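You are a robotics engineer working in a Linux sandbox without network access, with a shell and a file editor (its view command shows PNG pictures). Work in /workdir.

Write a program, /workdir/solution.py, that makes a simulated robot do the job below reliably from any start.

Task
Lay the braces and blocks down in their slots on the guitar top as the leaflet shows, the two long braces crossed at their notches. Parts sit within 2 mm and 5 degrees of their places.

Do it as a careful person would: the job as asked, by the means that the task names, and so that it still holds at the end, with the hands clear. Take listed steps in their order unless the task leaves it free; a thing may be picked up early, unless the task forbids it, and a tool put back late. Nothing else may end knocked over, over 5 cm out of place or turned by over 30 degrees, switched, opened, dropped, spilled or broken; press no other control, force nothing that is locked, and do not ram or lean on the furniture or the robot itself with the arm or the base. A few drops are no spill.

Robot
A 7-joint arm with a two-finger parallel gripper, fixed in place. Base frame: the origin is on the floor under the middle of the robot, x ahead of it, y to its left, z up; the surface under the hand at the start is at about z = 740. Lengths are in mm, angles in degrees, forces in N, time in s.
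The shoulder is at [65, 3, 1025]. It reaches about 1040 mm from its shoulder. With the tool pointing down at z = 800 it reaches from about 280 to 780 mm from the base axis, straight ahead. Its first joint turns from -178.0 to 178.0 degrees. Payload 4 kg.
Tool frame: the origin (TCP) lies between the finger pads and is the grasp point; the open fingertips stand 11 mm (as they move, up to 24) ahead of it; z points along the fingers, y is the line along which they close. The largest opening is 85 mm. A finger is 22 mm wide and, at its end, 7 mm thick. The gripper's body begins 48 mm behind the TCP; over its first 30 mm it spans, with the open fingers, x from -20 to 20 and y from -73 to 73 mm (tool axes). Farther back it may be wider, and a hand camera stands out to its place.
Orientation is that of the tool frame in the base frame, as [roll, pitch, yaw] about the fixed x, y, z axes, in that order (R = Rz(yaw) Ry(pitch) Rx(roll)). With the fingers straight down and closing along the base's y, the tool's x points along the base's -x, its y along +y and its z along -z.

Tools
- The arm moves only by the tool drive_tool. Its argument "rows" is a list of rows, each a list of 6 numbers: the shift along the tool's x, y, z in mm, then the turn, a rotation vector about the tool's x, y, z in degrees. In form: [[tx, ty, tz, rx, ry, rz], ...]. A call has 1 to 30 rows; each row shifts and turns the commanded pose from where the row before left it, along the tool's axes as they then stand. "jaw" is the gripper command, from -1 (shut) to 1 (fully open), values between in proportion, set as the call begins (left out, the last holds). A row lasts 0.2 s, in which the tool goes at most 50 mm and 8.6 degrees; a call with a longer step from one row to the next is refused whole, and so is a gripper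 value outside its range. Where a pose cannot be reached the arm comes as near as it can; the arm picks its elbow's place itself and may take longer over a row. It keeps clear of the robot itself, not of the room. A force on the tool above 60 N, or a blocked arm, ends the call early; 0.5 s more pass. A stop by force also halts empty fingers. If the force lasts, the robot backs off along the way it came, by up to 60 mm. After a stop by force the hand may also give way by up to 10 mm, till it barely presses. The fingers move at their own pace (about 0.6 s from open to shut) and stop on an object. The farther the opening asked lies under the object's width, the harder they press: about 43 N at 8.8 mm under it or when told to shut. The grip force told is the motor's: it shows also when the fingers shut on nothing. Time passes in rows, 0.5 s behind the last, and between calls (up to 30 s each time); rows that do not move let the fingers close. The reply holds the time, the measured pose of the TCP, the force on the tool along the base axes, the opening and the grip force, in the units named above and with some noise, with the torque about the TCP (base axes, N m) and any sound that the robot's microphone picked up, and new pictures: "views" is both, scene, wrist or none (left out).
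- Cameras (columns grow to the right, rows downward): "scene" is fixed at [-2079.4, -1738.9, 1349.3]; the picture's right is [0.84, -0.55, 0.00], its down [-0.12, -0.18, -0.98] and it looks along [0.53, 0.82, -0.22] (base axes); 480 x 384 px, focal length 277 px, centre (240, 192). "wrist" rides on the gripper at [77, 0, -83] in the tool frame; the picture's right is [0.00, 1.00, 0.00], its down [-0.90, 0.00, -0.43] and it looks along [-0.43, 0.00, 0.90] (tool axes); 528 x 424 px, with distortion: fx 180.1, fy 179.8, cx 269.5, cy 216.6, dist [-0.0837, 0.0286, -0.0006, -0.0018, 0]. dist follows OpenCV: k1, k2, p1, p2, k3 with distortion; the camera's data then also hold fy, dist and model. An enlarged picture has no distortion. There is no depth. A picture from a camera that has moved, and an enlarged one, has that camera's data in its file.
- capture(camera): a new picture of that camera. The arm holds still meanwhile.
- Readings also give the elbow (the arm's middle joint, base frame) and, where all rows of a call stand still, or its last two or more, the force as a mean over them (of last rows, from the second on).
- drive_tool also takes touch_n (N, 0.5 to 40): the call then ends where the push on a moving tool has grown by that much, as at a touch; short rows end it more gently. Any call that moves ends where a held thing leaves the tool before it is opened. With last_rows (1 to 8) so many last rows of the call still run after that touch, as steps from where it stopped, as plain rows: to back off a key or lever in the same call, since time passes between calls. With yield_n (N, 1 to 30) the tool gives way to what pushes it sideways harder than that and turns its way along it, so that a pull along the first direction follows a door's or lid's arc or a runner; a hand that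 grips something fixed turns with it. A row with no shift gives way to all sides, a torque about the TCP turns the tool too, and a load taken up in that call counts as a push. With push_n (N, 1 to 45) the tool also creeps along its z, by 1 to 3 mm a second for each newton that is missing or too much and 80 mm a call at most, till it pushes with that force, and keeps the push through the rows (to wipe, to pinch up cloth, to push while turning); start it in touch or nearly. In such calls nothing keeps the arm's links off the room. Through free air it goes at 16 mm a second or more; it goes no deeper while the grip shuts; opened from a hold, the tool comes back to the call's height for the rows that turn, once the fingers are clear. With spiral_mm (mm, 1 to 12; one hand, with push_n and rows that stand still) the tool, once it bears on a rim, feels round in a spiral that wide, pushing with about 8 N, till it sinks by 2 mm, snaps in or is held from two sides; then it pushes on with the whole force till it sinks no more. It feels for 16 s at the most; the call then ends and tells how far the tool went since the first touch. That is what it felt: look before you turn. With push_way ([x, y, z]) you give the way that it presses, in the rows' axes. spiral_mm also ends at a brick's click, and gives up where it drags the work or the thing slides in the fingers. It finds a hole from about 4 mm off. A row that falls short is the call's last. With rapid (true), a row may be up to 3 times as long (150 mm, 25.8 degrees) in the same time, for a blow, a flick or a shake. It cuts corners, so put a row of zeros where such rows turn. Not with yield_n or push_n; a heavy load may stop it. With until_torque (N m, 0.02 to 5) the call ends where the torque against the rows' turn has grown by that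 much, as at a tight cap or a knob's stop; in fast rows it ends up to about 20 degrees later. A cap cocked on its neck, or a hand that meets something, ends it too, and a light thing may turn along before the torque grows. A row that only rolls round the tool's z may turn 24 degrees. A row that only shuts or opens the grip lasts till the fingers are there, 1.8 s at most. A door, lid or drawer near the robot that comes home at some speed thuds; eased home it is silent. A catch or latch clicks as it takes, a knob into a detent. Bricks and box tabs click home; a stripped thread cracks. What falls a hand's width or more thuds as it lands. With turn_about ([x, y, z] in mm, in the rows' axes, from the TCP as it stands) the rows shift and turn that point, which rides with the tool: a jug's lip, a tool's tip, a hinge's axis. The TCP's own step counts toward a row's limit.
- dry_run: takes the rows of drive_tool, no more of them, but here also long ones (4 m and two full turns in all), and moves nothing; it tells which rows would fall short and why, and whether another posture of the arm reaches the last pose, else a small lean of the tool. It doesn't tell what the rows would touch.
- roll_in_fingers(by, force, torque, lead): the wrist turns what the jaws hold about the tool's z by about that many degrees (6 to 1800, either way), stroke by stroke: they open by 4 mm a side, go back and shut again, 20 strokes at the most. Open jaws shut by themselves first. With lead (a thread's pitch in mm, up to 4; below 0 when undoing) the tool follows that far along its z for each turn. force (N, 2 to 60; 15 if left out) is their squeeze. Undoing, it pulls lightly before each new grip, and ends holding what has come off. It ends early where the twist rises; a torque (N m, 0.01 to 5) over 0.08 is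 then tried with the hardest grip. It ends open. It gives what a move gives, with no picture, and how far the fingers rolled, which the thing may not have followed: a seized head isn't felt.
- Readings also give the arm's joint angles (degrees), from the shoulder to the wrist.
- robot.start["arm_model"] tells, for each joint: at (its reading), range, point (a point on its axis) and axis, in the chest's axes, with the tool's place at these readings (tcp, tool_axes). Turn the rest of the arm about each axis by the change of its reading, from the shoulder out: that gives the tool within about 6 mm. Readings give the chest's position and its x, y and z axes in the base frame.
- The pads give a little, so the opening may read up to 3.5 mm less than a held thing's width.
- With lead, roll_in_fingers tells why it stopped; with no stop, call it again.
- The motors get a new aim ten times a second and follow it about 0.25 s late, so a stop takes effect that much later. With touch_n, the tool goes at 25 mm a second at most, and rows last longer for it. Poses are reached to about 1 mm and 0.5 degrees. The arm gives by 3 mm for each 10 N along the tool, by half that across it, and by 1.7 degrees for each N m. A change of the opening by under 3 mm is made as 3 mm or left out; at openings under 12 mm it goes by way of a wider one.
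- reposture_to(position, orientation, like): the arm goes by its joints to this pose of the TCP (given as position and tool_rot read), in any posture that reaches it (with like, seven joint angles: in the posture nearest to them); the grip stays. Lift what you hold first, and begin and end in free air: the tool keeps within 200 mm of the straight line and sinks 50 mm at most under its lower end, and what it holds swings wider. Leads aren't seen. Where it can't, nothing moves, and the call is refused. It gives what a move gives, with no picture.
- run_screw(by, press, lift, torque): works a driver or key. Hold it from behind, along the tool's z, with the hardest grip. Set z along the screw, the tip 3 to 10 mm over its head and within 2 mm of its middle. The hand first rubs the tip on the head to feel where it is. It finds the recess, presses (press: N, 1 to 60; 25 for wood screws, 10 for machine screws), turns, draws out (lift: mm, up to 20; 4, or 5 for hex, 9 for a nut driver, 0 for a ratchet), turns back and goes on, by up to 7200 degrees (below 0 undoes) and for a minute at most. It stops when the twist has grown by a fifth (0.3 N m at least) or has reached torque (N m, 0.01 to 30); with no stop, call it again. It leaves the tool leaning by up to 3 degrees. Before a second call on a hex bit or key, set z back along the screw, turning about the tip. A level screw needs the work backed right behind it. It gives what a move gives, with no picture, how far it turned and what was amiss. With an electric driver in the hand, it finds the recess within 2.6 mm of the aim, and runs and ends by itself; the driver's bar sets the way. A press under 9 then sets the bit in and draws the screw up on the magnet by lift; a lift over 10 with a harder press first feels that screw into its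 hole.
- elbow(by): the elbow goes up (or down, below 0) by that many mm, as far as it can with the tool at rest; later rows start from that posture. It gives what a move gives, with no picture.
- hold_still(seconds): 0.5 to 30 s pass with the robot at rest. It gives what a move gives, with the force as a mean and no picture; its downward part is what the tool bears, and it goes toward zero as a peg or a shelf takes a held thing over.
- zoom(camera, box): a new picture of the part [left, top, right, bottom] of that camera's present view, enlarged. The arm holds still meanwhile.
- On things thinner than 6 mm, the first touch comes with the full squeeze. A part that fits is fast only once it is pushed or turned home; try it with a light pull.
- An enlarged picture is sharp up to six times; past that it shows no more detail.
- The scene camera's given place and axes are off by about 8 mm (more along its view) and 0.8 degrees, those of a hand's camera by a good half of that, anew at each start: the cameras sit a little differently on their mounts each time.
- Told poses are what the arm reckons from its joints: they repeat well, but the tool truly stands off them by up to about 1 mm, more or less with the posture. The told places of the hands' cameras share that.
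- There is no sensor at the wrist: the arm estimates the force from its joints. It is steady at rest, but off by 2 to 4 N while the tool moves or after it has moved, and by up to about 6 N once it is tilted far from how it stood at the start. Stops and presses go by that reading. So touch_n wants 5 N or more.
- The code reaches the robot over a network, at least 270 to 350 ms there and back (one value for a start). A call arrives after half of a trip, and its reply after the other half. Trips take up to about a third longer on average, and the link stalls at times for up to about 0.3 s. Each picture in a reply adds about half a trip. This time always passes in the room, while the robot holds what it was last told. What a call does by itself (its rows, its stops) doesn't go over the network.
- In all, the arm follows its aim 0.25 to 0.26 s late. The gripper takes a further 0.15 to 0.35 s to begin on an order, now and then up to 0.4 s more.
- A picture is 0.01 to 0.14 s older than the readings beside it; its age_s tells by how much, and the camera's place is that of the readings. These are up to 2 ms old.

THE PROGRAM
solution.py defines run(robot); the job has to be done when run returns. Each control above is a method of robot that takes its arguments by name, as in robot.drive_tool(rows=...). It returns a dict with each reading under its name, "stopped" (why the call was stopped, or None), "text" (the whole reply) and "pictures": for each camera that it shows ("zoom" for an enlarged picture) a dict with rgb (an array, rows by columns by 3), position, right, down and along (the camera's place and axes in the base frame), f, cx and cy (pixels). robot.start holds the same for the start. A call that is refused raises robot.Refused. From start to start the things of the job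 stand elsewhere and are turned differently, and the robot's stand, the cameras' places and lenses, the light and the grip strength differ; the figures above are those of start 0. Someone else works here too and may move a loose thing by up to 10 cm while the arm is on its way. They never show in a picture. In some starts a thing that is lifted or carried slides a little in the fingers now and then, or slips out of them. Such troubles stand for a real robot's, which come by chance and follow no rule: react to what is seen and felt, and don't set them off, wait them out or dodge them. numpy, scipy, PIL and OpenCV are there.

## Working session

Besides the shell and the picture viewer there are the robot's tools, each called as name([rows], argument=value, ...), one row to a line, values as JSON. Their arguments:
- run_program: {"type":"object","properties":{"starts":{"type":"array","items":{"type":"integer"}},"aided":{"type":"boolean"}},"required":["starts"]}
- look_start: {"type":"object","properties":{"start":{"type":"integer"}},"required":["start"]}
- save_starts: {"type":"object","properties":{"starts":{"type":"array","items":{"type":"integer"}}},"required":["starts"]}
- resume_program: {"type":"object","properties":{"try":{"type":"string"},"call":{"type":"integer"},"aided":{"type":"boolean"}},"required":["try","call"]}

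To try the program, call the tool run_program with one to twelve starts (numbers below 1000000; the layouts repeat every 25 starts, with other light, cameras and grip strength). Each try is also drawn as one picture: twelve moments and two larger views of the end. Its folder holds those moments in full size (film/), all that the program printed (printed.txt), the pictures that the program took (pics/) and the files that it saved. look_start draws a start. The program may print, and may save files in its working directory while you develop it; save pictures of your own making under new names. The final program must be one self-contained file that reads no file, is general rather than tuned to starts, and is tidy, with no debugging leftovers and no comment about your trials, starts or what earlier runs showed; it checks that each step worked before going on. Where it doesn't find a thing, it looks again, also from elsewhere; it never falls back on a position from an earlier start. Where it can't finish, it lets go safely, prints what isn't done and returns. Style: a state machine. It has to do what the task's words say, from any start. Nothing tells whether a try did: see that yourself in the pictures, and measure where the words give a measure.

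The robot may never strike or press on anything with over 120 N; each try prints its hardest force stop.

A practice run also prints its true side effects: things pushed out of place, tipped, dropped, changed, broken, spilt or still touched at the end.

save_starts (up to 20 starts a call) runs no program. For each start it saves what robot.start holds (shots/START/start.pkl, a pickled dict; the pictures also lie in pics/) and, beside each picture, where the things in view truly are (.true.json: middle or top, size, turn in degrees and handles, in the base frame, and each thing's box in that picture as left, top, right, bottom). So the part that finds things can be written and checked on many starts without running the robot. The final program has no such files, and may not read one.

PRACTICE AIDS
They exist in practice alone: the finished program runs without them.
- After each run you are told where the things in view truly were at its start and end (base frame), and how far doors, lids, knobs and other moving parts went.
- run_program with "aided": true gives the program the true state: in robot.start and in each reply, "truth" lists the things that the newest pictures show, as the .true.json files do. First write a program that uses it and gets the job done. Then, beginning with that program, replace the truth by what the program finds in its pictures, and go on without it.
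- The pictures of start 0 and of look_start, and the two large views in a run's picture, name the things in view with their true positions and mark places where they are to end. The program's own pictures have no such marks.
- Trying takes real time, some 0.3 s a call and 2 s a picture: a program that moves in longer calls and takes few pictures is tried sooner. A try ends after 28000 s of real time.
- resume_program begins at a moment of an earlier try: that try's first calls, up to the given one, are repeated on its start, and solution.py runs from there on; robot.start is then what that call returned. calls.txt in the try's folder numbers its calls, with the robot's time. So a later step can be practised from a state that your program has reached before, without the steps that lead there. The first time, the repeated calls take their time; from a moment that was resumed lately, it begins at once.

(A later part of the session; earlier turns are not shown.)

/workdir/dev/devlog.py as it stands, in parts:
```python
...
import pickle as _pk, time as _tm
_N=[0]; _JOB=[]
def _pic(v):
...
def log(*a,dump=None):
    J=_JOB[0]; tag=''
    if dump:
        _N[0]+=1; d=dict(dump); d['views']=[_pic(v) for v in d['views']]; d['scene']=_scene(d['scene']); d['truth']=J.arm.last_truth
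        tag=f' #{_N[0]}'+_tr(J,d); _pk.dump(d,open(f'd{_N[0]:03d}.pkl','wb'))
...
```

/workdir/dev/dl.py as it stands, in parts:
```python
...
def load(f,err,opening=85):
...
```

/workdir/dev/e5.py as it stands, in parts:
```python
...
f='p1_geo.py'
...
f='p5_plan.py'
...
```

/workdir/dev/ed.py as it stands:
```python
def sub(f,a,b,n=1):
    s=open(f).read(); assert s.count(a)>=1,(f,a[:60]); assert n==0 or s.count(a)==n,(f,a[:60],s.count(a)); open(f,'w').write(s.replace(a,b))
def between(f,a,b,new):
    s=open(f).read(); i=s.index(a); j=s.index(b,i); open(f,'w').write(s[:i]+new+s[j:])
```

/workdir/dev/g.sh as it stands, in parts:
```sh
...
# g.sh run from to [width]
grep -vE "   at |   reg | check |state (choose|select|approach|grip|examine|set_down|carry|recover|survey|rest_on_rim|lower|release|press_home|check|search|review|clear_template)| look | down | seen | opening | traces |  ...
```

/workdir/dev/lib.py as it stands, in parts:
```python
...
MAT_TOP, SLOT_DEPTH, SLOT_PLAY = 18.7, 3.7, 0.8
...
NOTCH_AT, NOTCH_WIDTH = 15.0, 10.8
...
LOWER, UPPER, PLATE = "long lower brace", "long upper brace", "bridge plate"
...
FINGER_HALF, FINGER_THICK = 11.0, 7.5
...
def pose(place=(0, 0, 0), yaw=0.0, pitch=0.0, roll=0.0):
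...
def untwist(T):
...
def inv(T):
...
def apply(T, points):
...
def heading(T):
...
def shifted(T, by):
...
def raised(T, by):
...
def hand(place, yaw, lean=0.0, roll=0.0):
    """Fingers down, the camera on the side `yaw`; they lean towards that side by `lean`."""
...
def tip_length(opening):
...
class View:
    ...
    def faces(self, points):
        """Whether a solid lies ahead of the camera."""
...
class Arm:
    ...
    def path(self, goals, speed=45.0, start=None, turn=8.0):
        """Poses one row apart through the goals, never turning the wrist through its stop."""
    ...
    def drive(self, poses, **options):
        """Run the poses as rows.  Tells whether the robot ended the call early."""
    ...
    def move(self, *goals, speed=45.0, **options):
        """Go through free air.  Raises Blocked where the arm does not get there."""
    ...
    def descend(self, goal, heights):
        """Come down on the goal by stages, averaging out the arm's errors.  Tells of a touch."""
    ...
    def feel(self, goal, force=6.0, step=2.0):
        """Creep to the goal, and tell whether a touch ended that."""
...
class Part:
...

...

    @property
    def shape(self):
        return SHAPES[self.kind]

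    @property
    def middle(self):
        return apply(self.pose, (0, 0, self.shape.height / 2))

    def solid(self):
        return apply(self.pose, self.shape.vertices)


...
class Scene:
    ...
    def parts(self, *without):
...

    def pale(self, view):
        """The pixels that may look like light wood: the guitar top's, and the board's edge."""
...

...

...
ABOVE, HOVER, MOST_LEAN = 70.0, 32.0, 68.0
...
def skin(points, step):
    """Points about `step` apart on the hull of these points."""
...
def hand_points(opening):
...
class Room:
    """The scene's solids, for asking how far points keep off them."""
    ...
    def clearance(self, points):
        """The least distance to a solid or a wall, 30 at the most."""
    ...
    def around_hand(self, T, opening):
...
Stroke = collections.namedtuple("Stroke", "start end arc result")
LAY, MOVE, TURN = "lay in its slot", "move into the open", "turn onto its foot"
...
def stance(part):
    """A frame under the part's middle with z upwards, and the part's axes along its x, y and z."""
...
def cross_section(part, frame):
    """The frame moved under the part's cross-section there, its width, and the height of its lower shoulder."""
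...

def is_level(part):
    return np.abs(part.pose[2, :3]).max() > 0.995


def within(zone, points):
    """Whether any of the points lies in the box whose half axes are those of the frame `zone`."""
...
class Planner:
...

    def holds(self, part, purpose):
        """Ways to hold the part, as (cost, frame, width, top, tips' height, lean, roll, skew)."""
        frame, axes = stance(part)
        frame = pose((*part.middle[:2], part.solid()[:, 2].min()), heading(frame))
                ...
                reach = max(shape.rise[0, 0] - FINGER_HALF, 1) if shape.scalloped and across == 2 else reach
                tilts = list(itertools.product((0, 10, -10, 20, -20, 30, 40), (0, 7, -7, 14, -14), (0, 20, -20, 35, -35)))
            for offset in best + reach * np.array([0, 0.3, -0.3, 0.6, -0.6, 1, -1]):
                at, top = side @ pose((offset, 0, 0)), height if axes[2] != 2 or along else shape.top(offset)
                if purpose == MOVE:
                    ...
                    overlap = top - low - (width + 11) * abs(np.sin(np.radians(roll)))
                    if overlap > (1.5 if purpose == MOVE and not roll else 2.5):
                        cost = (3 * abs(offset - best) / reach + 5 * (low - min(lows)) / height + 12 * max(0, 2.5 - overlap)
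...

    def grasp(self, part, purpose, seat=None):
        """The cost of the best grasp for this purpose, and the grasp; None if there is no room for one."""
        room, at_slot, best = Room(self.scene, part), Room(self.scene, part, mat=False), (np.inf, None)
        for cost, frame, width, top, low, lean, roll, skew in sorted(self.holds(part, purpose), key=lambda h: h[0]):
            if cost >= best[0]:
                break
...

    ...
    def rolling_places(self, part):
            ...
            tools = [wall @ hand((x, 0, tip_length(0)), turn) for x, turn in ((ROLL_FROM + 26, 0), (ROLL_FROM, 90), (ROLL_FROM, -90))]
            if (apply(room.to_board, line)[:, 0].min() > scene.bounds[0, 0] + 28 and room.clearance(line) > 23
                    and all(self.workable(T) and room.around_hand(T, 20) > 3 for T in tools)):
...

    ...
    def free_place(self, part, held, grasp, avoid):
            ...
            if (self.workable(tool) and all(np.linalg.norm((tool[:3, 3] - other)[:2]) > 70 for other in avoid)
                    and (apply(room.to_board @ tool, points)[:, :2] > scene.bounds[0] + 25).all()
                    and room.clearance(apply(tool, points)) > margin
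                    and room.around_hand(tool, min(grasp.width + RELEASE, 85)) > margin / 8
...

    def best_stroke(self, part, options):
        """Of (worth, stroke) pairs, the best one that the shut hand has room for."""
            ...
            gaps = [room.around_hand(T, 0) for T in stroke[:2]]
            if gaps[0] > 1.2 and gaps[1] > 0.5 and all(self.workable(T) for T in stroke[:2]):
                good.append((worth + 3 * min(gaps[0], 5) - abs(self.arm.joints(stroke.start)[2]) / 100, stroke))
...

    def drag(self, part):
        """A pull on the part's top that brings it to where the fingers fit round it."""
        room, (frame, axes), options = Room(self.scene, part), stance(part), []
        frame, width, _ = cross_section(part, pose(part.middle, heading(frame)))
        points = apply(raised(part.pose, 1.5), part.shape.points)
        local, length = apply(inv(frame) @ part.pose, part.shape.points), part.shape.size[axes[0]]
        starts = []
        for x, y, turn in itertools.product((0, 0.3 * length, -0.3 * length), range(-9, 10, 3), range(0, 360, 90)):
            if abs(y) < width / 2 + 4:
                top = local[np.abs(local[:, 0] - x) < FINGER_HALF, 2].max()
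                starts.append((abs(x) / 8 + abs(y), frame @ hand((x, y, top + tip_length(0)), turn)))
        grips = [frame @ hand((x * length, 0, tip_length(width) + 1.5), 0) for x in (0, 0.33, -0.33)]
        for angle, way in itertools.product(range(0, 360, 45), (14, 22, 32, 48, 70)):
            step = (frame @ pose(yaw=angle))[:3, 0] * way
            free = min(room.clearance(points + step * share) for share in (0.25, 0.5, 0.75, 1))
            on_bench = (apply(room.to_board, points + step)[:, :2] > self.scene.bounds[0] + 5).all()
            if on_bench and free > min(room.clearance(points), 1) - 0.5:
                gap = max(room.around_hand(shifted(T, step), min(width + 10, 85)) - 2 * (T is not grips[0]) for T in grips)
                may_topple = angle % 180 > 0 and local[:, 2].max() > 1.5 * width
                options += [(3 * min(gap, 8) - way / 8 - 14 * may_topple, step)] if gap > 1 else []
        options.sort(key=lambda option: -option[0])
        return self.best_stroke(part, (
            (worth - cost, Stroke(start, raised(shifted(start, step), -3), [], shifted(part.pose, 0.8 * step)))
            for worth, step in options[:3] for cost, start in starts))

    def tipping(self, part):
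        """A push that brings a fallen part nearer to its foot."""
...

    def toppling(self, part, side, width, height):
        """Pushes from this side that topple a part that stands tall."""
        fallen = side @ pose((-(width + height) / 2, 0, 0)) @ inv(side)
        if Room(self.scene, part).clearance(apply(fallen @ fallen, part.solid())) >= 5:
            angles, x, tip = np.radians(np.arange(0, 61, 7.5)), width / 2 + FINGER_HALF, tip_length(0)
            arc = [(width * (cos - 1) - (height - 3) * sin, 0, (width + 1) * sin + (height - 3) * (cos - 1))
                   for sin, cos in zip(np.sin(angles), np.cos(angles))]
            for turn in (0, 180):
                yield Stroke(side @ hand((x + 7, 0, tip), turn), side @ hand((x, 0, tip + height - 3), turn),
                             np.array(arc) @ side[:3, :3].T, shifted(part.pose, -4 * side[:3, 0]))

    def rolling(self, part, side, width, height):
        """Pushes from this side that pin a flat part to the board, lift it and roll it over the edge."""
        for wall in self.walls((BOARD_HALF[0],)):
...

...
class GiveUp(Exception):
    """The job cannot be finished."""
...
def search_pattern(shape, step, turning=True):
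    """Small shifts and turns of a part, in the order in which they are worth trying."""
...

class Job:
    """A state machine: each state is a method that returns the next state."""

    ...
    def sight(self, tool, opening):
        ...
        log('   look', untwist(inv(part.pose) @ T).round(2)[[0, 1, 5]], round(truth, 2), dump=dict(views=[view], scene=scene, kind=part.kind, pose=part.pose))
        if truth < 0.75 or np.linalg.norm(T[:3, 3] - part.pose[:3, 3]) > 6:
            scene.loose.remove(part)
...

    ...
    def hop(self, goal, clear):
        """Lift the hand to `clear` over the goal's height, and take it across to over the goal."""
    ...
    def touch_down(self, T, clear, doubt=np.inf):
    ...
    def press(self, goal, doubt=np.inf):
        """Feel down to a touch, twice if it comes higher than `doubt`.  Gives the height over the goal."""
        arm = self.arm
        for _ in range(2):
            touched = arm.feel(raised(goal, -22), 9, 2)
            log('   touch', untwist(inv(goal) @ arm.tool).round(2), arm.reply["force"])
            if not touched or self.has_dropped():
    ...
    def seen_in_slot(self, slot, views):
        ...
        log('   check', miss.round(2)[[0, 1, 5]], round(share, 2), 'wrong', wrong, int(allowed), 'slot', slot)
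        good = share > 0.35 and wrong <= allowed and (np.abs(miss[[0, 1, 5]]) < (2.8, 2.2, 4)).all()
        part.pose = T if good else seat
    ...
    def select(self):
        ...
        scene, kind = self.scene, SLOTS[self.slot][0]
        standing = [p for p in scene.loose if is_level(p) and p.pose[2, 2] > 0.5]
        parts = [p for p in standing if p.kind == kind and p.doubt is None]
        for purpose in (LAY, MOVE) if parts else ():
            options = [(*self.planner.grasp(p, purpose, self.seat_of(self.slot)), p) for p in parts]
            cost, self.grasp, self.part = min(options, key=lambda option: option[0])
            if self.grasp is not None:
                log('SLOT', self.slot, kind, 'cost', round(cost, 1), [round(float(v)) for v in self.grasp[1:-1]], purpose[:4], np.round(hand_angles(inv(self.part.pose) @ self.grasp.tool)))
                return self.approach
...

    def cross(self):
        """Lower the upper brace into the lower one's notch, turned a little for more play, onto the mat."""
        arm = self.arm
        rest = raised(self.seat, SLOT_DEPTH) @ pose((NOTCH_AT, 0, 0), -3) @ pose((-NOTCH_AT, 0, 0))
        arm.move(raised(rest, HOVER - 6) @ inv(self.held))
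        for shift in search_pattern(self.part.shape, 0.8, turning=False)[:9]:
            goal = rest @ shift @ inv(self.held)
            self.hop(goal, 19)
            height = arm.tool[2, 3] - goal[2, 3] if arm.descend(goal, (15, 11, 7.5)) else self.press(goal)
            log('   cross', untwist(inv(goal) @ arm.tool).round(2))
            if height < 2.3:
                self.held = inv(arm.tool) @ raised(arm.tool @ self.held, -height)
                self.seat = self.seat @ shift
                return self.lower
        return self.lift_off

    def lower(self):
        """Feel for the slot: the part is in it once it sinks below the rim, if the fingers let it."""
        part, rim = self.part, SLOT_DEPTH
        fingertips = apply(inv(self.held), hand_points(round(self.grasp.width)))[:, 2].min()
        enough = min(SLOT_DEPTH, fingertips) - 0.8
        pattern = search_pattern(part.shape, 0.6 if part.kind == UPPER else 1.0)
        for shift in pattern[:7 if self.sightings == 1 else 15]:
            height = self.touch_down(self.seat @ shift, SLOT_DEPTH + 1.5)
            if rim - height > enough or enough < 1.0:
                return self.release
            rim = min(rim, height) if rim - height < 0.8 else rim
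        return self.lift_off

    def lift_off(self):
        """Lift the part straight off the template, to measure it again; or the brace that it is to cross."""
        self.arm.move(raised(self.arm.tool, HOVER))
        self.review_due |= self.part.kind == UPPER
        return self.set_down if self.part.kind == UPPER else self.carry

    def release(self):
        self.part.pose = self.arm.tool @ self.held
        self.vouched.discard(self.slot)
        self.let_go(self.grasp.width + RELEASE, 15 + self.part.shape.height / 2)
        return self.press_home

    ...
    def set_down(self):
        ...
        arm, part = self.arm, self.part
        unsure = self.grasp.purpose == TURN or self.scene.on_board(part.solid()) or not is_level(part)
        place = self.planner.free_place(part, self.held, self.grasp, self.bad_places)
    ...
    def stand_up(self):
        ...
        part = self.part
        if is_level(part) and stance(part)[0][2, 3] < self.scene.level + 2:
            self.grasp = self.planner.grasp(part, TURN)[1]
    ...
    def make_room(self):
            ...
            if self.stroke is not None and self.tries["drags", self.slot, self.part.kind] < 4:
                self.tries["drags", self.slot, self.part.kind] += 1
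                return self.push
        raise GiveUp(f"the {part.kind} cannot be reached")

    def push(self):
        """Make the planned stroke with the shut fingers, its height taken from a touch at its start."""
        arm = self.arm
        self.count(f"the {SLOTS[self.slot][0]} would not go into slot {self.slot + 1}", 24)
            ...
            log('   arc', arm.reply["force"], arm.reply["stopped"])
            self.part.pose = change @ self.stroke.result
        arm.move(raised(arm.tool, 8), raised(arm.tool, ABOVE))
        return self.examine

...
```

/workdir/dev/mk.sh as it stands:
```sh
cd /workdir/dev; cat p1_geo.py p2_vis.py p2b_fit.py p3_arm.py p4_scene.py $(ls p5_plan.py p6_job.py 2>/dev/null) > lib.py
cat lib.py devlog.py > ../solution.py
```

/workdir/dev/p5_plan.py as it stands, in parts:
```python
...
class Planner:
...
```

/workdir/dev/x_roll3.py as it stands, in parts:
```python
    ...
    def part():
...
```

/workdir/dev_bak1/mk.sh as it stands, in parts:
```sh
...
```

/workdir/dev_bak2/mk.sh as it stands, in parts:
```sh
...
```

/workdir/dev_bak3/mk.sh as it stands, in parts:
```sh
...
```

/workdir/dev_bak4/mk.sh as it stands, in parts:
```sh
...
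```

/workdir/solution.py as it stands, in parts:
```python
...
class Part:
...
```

View /workdir/pics/a.png

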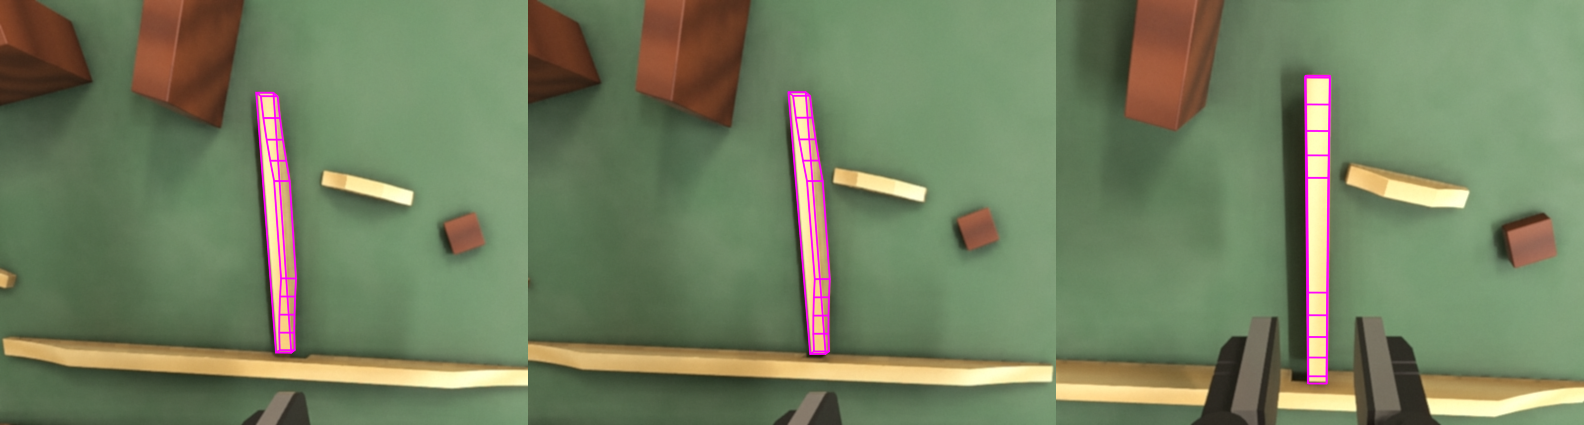

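```bash
cd /workdir/dev; cp -r /workdir/dev /workdir/dev_bak5; python3 - <<'E'
from ed import *
J,P,S='p6_job.py','p5_plan.py','p4_scene.py'
sub(J,"if truth < 0.75 or np.linalg.norm(T[:3, 3] - part.pose[:3, 3]) > 6:","if truth < 0.6 or np.linalg.norm(T[:3, 3] - part.pose[:3, 3]) > 6:")
sub(J,'''        """Feel down to a touch, twice if it comes higher than `doubt`. Gives''' if False else '''        """Feel down to a touch, twice if it comes higher than `doubt`.  Gives the height over the goal."""
        arm = self.arm
        for _ in range(2):
            touched = arm.feel(raised(goal, -22), 9, 2)
''','''        """Feel down to a touch, and again more firmly if it is higher than `doubt`.  Gives the height over the goal."""
        arm = self.arm
        for force in (9, 22):
            touched = arm.feel(raised(goal, min(-22, self.scene.level + 10 - goal[2, 3])), force, 2)
''')
sub(J,"good = share > 0.35 and wrong <= allowed and (np.abs(miss[[0, 1, 5]]) < (2.8, 2.2, 4)).all()","good = share > 0.6 and wrong <= allowed and (np.abs(miss[[0, 1, 5]]) < (2.5, 1.7, 4)).all()")
between(J,"    def cross(self):","    def release(self):",'''    def cross(self):
        """Lower the upper brace into the lower one's notch, turned a little for more play, onto the mat."""
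        arm = self.arm
        rest = raised(self.seat, SLOT_DEPTH) @ about_notch(0, 0, -3)
        arm.move(raised(rest, HOVER - 6) @ inv(self.held))
        for shift in search_pattern(self.part.shape, 0.8, turning=False)[:9]:
            goal = rest @ shift @ inv(self.held)
            self.hop(goal, 19)
            height = arm.tool[2, 3] - goal[2, 3] if arm.descend(goal, (15, 11, 7.5)) else self.press(goal)
            log('   cross', untwist(inv(goal) @ arm.tool).round(2))
            if height < 2.3:
                self.seat = self.seat @ shift
                return self.swing_in
        return self.lift_off

    def swing_in(self):
        """Turn the upper brace about the notch, pressed onto the mat, till it drops into its slot."""
        arm, goal = self.arm, self.seat @ inv(self.held)
        for sweep in (0.0, 2.5, 4.0, 5.5):
            legs = [(0, 0, -1.5), (0, 0, 1.5), (0, 0, 0), (sweep, 0, 0), (-sweep, 0, 0), (0, 0, 0),
                    (0, sweep, 0), (0, -sweep, 0), (0, 0, 0)]
            poses = [self.seat @ about_notch(*leg) @ inv(self.held) for leg in legs]
            arm.drive(arm.path(poses + [raised(goal, 2)], 3, turn=0.7))
            if self.press(goal, 0.85) < 0.85:
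                return self.release
        return self.lift_off

    def lower(self):
        """Feel for the slot: the part is in it once it sinks below the rim, as far as the fingers let it."""
        fingertips = apply(inv(self.held), hand_points(round(self.grasp.width)))[:, 2].min()
        home = 0.85 + max(0.0, SLOT_DEPTH - fingertips)
        for shift in search_pattern(self.part.shape, 1.0)[:7 if self.sightings == 1 else 15]:
            height = self.touch_down(self.seat @ shift, SLOT_DEPTH + 1.5, home if home < 2.7 else np.inf)
            if height < home or home >= 2.7:
                return self.release
        return self.lift_off

    def lift_off(self):
        """Lift the part straight off the template, to measure it again.  A crossed brace may come along."""
        self.arm.move(raised(self.arm.tool, HOVER))
        if self.part.kind != UPPER:
            return self.carry
        self.scene.loose.append(self.scene.laid.pop(self.slot - 1))
        return self.set_down

''')
sub(J,'''class Job:''','''def about_notch(along, across, turn):
    """A shift of a long brace, and a turn about its notch."""
    return pose((NOTCH_AT + along, across, 0), turn) @ pose((-NOTCH_AT, 0, 0))


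class Job:''')
# select / make_room
sub(J,'''        for purpose in (LAY, MOVE) if parts else ():
''','''        if parts and len(self.planner.failed) == 2:
            self.part = parts[0]
            return self.make_room
        for purpose in (LAY, MOVE) if parts else ():
''') if False else None
sub(J,'''            if self.grasp is not None:
                log('SLOT',''','''            if self.grasp is not None and len(self.planner.failed) != 2:
                log('SLOT',''')
sub(J,'''                self.tries["drags", self.slot, self.part.kind] += 1
                return self.push
        raise GiveUp(f"the {part.kind} cannot be reached")
''','''                self.tries["drags", self.slot, self.part.kind] += 1
                return self.push
        self.part, self.grasp = part, self.planner.grasp(part, MOVE, daring=True)[1]
        if self.grasp is None:
            raise GiveUp(f"the {part.kind} cannot be reached")
        return self.approach
''')
sub(J,'''            self.part.pose = change @ self.stroke.result
''','''            self.part.pose = change @ self.stroke.result
        self.planner.failed.clear()
''')
# planner
sub(P,'''    def holds(self, part, purpose):
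        """Ways to hold the part, as (cost, frame, width, top, tips' height, lean, roll, skew)."""
''','''    def holds(self, part, purpose, daring):
        """Ways to hold the part, as (cost, frame, width, top, tips' height, lean, roll, skew)."""
''')
sub(P,'''                tilts = list(itertools.product((0, 10, -10, 20, -20, 30, 40), (0, 7, -7, 14, -14), (0, 20, -20, 35, -35)))
''','''                tilts = list(itertools.product((0, 10, -10, 20, -20, 30, 40), (0, 7, -7, 14, -14), (0, 20, -20, 35, -35)))
                tilts = tilts if daring else [(0, 0, 0), (10, 0, 0), (-10, 0, 0)]
''')
sub(P,'''                    if overlap > (1.5 if purpose == MOVE and not roll else 2.5):''','''                    if overlap > (2.5 if purpose != MOVE or roll else 1.5 if daring else 2.9 + abs(lean) / 10):''')
sub(P,'''    def grasp(self, part, purpose, seat=None):
        """The cost of the best grasp for this purpose, and the grasp; None if there is no room for one."""
        room, at_slot, best = Room(self.scene, part), Room(self.scene, part, mat=False), (np.inf, None)
        for cost, frame, width, top, low, lean, roll, skew in sorted(self.holds(part, purpose), key=lambda h: h[0]):
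''','''    def grasp(self, part, purpose, seat=None, daring=False):
        """The cost of the best grasp for this purpose, and the grasp; None if there is no room for one.

        Slanting and shallow grasps are for `daring` moves, and for parts that do not lie flat on the bench.
        """
        room, at_slot, best = Room(self.scene, part), Room(self.scene, part, mat=False), (np.inf, None)
        holds = self.holds(part, purpose, daring or not self.scene.lies_flat(part))
        for cost, frame, width, top, low, lean, roll, skew in sorted(holds, key=lambda hold: hold[0]):
''')
sub(S,'''    def pale(self, view):''','''    def on_bench(self, points, margin):
        return (apply(inv(self.board), points)[:, :2] > self.bounds[0] + margin).all()

    def lies_flat(self, part):
        """Whether the part lies on the bench with one of its faces."""
        return part.level and part.solid()[:, 2].min() < self.level + 2

    def pale(self, view):''')
sub(S,'''    def solid(self):
        return apply(self.pose, self.shape.vertices)
''','''    @property
    def level(self):
        return np.abs(self.pose[2, :3]).max() > 0.995

    def solid(self):
        return apply(self.pose, self.shape.vertices)
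''')
sub(P,'''def is_level(part):
    return np.abs(part.pose[2, :3]).max() > 0.995


''','')
sub(J,"if is_level(p) and p.pose[2, 2] > 0.5]","if p.level and p.pose[2, 2] > 0.5]")
sub(J,"or not is_level(part)","or not part.level")
sub(J,"if is_level(part) and stance(part)[0][2, 3] < self.scene.level + 2:","if self.scene.lies_flat(part):")
sub(P,'''                    and (apply(room.to_board @ tool, points)[:, :2] > scene.bounds[0] + 25).all()
''','''                    and scene.on_bench(apply(tool, points), 25)
''')
sub(P,'''            if (apply(room.to_board, line)[:, 0].min() > scene.bounds[0, 0] + 28 and room.clearance(line) > 23''','''            if (scene.on_bench(line, 28) and room.clearance(line) > 23''')
sub(P,"if gaps[0] > 1.2 and gaps[1] > 0.5 and","if min(gaps) > 0.6 and")
between(P,"    def drag(self, part):","    def tipping(self, part):",'''    def drag(self, part):
        """A pull on the part's top that brings it to where the fingers fit round it."""
        room, (frame, axes), steps = Room(self.scene, part), stance(part), []
        frame, width, _ = cross_section(part, pose(part.middle, heading(frame)))
        points = apply(raised(part.pose, 1.5), part.shape.points)
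        local, length = apply(inv(frame) @ part.pose, part.shape.points), part.shape.size[axes[0]]
        grips = [frame @ hand((x * length, 0, tip_length(width) + 1.5), 0) for x in (0, 0.25, -0.25)]
        for angle, way in itertools.product(range(0, 360, 45), (14, 22, 32, 48, 70)):
            step = (frame @ pose(yaw=angle))[:3, 0] * way
            free = min(room.clearance(points + step * share) for share in (0.25, 0.5, 0.75, 1))
            if self.scene.on_bench(points + step, 5) and free > min(room.clearance(points), 1) - 0.5:
                gap = max(room.around_hand(shifted(T, step), min(width + 10, 85)) - 2 * (T is not grips[0]) for T in grips)
                steps += [(3 * min(gap, 8) - way / 8, step)] if gap > 1 else []
        options = []
        for (worth, step), x, y, turn in itertools.product(sorted(steps, key=lambda option: -option[0])[:4],
                                                           (0, 0.2 * length, -0.2 * length), range(-9, 10, 2), range(0, 360, 90)):
            if abs(y) < width / 2 + 4:
                top, across = local[np.abs(local[:, 0] - x) < FINGER_HALF, 2].max(), step @ frame[:3, 1]
                behind = (FINGER_HALF if turn % 180 else FINGER_THICK) - y * np.sign(across) - width / 2
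                may_topple = abs(across) > 1 and top > 1.3 * width and behind < 1.5
                start = frame @ hand((x, y, top + tip_length(0)), turn)
                options.append((worth - abs(x) / 8 - abs(y) - 20 * may_topple,
                                Stroke(start, raised(shifted(start, step), -3), [], shifted(part.pose, 0.8 * step))))
        return self.best_stroke(part, options)

''')
between(P,"    def toppling(self, part, side, width, height):","    def rolling(self, part, side, width, height):",'''    def toppling(self, part, side, width, height):
        """Strokes that press on the far edge of a part that stands tall, and draw it over."""
        fallen = apply(side @ pose((-width / 2, 0, 0), pitch=-90) @ pose((width / 2, 0, 0)) @ inv(side), part.solid())
        swept = np.vstack([fallen - by * side[:3, 0] for by in (0, 8)])
        if Room(self.scene, part).clearance(skin(swept, 4) + (0, 0, 1)) > 2 and self.scene.on_bench(swept, 8):
            angles, hold = np.radians(np.arange(0, 49, 6)), min(3.0, width / 2)
            arc = [(hold * (cos - 1) - height * sin, 0, hold * sin + height * (cos - 1))
                   for sin, cos in zip(np.sin(angles), np.cos(angles))]
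            for turn in (0, 180):
                start = side @ hand((hold - width / 2 - FINGER_HALF, 0, height + tip_length(0)), turn)
                yield Stroke(start, raised(start, -1), np.array(arc) @ side[:3, :3].T, shifted(part.pose, -height * side[:3, 0]))

''')
E
sh mk.sh; grep -n "is_level" lib.py; sed -n '/def push/,/return self.examine/p' p6_job.py
```

```text
    def push(self):
        """Make the planned stroke with the shut fingers, its height taken from a touch at its start."""
        arm = self.arm
        self.count(f"the {SLOTS[self.slot][0]} would not go into slot {self.slot + 1}", 24)
        change = self.sight(self.stroke.start, 60)
        if change is None:
            return self.choose
        start, end = change @ self.stroke.start, change @ self.stroke.end
        arm.move(raised(start, 45), jaw=-1)
        arm.set_jaws(0, 3)
        arm.move(raised(start, 25))
        height = self.press(start, 2.5)
        if height < 2.5:
            end = raised(end, height)
            arm.move(raised(start, end[2, 3] - start[2, 3]))
            if not arm.feel(end, 30, 3):
                log('   pushed', untwist(inv(end) @ arm.tool).round(2), arm.reply["force"])
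                arm.drive([shifted(end, step) for step in self.stroke.arc], touch_n=30)
            log('   arc', arm.reply["force"], arm.reply["stopped"])
            self.part.pose = change @ self.stroke.result
        self.planner.failed.clear()
        arm.move(raised(arm.tool, 8), raised(arm.tool, ABOVE))
        return self.examine
```

```bash
cd /workdir/dev; python3 - <<'E'
from ed import *
sub('p5_plan.py',"yield Stroke(start, raised(start, -1), np.array(arc)","yield Stroke(start, raised(start, -1.5), np.array(arc)")
sub('devlog.py',"    J=_JOB[0]; tag=''\n","    J=_JOB[0]; tag=''\n    if a[0]=='state' and J.arm.reply['time_s']>CAP[0]: raise GiveUp('time cap')\n")
sub('devlog.py',"_N=[0]; _JOB=[]","_N=[0]; _JOB=[]; CAP=[1700]; PREP=[]")
sub('devlog.py',"    J.run()","    for f in PREP: f(J)\n    J.run()")
E
cat > res.py <<'E'
"""res.py RUN DUMP TIME [extra]: solution.py that goes on from this dump's scene; prints the call to resume at."""
import sys,pickle,re,os,numpy as np
run,n,t=sys.argv[1],int(sys.argv[2]),float(sys.argv[3])
os.system('sh mk.sh')
D=pickle.load(open(f'../runs/{run}/d{n:03d}.pkl','rb')); s=D['scene']; err=pickle.load(open(f'../runs/{run}/d001.pkl','rb'))['views'][0]['err']
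open('../solution.py','a').write(f'''
def _prep(J):
    s=_pk.loads({pickle.dumps(s)!r}); S=Scene(s['board']); S.bounds,S.leaflet,S.rest,S.hue=s['bounds'],s['leaflet'],s['rest'],s['hue']
    S.loose=[Part(*p) for p in s['loose']]; S.laid={{i:Part(*v) for i,v in s['laid'].items()}}
    J.scene=S; J.arm.mount_error=np.array({err.tolist()}); J.planner=Planner(J.arm,S); J.find_template=J.choose
    J.tries["parts were not found where they had been seen"]=1
    if 'wrist' not in J.robot.start.get('pictures',{{}}): J.robot.start['pictures']=J.robot.capture(camera='wrist')['pictures']
PREP.append(_prep)
'''+sys.stdin.read())
L=[l for l in open(f'../runs/{run}/calls.txt')]
for l in L:
    m=re.findall(r'[\d.]+',l)
    if len(m)>1 and abs(float(m[1])-t)<0.3: print(l[:100].strip())
E
head -3 ../runs/047_start17/calls.txt | cut -c1-200; python3 res.py 047_start17 18 339.4 <<'E'
Job.next_slot=lambda self: next((s for s in range(9,14) if s not in self.scene.laid),None)
CAP[0]=720
E
```

```text
1 1.1 s drive_tool
2 9.2 s reposture_to
3 9.5 s zoom
173 339.4 s drive_tool
```

resume_program(try="047_start17", call=173, aided=true)

```text
start 17: the program ran to its end; ended at 663 s after 171 calls; force stops 0; side effects: none; picture: runs/048_start17/film.png
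truly, at the start (base frame, mm): long lower brace middle [435.0, 311.0, 748.0], turned 1.0 degrees; long upper brace middle [434.0, -237.0, 748.0], turned 0.0 degrees; thick brace middle [496.0, 355.0, 749.0], turned 0.0 degrees; tone bar middle [465.0, -285.0, 747.0], turned 178.0 degrees; tone bar middle [748.0, -314.0, 747.0], turned 32.0 degrees; short brace middle [383.0, -332.0, 745.0], turned -10.0 degrees; short brace middle [427.0, 412.0, 745.0], turned -15.0 degrees; short brace middle [594.0, -281.0, 745.0], turned -22.0 degrees; short brace middle [509.0, 398.0, 745.0], turned 25.0 degrees; short brace middle [677.0, -216.0, 745.0], turned -6.0 degrees; short brace middle [605.0, 402.0, 745.0], turned 35.0 degrees; flat strip middle [528.0, 489.0, 744.0], turned 148.0 degrees; neck block middle [550.0, -380.0, 760.0], turned -164.0 degrees; tail block middle [458.0, -388.0, 760.0], turned -103.0 degrees; bridge plate middle [325.0, 385.0, 752.0], turned -11.0 degrees; square cleat middle [332.0, -312.0, 743.0], turned -68.0 degrees
truly, at the end (base frame, mm): long lower brace middle [462.0, 24.0, 763.0], turned -48.0 degrees; long upper brace middle [442.0, 24.0, 763.0], turned -132.0 degrees; thick brace middle [453.0, 170.0, 764.0], turned 0.0 degrees; tone bar middle [449.0, -111.0, 762.0], turned -24.0 degrees; tone bar middle [470.0, -77.0, 762.0], turned -24.0 degrees; short brace middle [383.0, -331.0, 745.0], turned -10.0 degrees; short brace middle [427.0, 412.0, 745.0], turned -15.0 degrees; short brace middle [594.0, -281.0, 745.0], turned -22.0 degrees; short brace middle [509.0, 398.0, 745.0], turned 25.0 degrees; short brace middle [677.0, -216.0, 745.0], turned -6.0 degrees; short brace middle [605.0, 402.0, 745.0], turned 35.0 degrees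; flat strip middle [528.0, 489.0, 744.0], turned 148.0 degrees; neck block middle [550.0, -380.0, 760.0], turned -164.0 degrees; tail block middle [458.0, -388.0, 760.0], turned -103.0 degrees; bridge plate middle [325.0, 385.0, 752.0], turned -11.0 degrees; square cleat middle [332.0, -312.0, 743.0], turned -68.0 degrees
All braces and blocks lie in their slots.
```

```bash
cd /workdir/dev; grep -vE "   at |   reg |state (choose|select)" ../runs/048_start17/log.txt | sed 's/np.float64//g; s/array//g; s/  */ /g' | cut -c1-120 | grep -vE "look|down|seen|state (approach|grip|carry|release|check|examine)" | head -60
```

```text
 339.4 state stand_up 
 339.4 state push 
 351.6 touch [ 0.47 0.56 -0.26 -0. -0.1 -0.29] [1.1, -1.6, 0.7] 
 353.6 pushed [ 0.01 -0.26 -1.3 -0.1 0.1 0.21] [-0.8, 0.1, 7.4] 
 356.2 arc [0.8, -1.0, 0.3] None 
 365.3 examined [('tone bar', ([-0., 1., -0.]), ([11., 0., -2.]))] #2
 365.3 state stand_up 
 380.0 grip 8.8 34.9 [0.4, -0.5, 1.5] 
 391.1 touch [-0.52 0.96 0.51 0. -0. -0.02] [-0.7, -0.1, 1.4] 
 395.7 state stand_up 
 408.3 grip 12.9 35.1 [0.7, -1.0, 0.2] 
 417.9 touch [-1.29 0.48 0.21 0.2 0.1 -0.12] [-0.4, -0.9, 1.3] 
 427.6 examined [('tone bar', ([-0., -1., -0.]), ([ 0., -0., -0.]))] #5
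 427.6 state stand_up 
 427.6 state push 
 442.1 touch [ 0.42 0.02 -0.06 0. -0.1 0.01] [0.7, -0.9, 1.0] 
 447.0 pushed [ 5.97 -0.54 -0.2 -0.2 0.6 -0.29] [1.3, 7.0, 0.7] 
 450.2 arc [-1.0, 1.9, 4.0] None 
 464.9 round [568. 250. 758.] #7
 464.9 strays 4456 [('tone ', 10566, (1.0)), ('tone ', 10475, (1.0)), ('tone ', 10522, (1.0)), ('tone ', 7825, (0.82))] 
 464.9 state clear_template 
 464.9 clear tone bar [ 116. 219. 11. -0. 6. -179.] [21. 9. 0. 0.] 
 477.1 grip 8.2 34.7 [0.1, 0.0, 1.3] 
 484.2 touch [ 0.57 -1.02 1.24 -0.1 -0. 0.08] [0.2, -0.2, 0.3] 
 493.8 examined [('tone bar', ([-0., -0., 1.]), ([ 0., -0., -0.]))] #9
 493.8 state review 
 516.3 check [-0.36 -0.19 0.14] 1.0 wrong 18 1273 slot 9 
 516.3 check [-0.55 -0.38 0.25] 1.0 wrong 0 283 slot 10 
 516.3 SLOT 11 tone bar cost 0.1 [20, 8, 0, 0] lay [-0. 0. 0.] 
 529.1 grip 8.2 35.2 [0.3, 0.6, 1.7] 
 529.1 inhand [ 0.04 -0.03 0.07] 0.87 8.2 #12 truth [ 1.2 0. -0.8] -0 tilt 1
 533.7 inhand [ 0.21 0.04 -0.06] 0.98 8.2 #13 truth [ 0.8 -0.2 -0.3] 0 tilt 0
 533.7 state rest_on_rim 
 538.6 touch [ 0.27 -0.21 0.08 0. 0.1 0.04] [-0.5, -0.4, 0.8] 
 538.6 state lower 
 541.9 touch [-0.02 -0.27 0. 0. 0.1 0.04] [0.2, 0.2, 2.4] 
 544.9 state press_home 
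 550.8 touch [ 0.21 -0.28 0.04 0. 0. 0. ] [1.2, -0.2, 0.6] 
 552.6 check [0. 0.58 0.02] 1.0 wrong 0 143 slot 11 
 552.6 state read_notch 
 556.9 notch [0. 0.62 0.1 0.13] #15
 556.9 SLOT 12 long lower brace cost 0.4 [21, 9, 0, 0] lay [-180. 0. -0.] 
 568.9 grip 9.2 35.0 [-0.8, -1.4, 1.0] 
 568.9 inhand [ 0.06 -0.01 0.13] 1.0 9.2 #17 truth [ 0.9 0.4 -0.2] 0 tilt 0
 574.1 inhand [ 0.02 -0.02 -0.11] 0.97 8.8 #18 truth [ 0.4 -0.4 -0.7] 0 tilt 0
 574.1 state rest_on_rim 
 579.0 touch [ 0.06 0.02 -0.06 0.4 0. -0.03] [0.1, -0.8, 0.8] 
 579.0 state lower 
 582.4 touch [ 0.04 -0.35 -0.1 -0.3 0. -0.03] [0.2, -0.7, 0.3] 
 585.6 state press_home 
 591.1 touch [ 0.36 0.08 -0. 0.2 -0.1 -0.1 ] [0.0, 0.2, 0.4] 
 592.9 check [0.31 0.34 0.09] 1.0 wrong 0 99 slot 12 
 592.9 state read_notch 
 596.6 notch [0. 0.12 0.61 0.29] #20
 596.6 SLOT 13 long upper brace cost 1.4 [21, 9, -6, 0] lay [180. -6. -0.] 
 608.2 grip 9.2 34.6 [-0.8, -0.2, 1.1] 
 608.2 inhand [-0.15 -0.17 -0.18] 0.96 9.2 #22 truth [ 1.1 -0.5 -0.7] 0 tilt 0
 614.4 inhand [-0.14 -0.05 0.06] 0.92 8.8 #23 truth [-1. -0.3 -0.1] -0 tilt 0
 614.4 state cross 
 622.6 touch [-0.17 -0.37 0.32 0.11 -0. 0.09] [0.4, -1.2, 1.3] 
```

```bash
cd /workdir/dev; sh mk.sh; tail -5 ../solution.py
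```

```text
        def zoom(s,**k):
            r=z(**k); J.arm.last_truth=r.get('truth'); return r
    J.arm.robot=R()
    for f in PREP: f(J)
    J.run()
```

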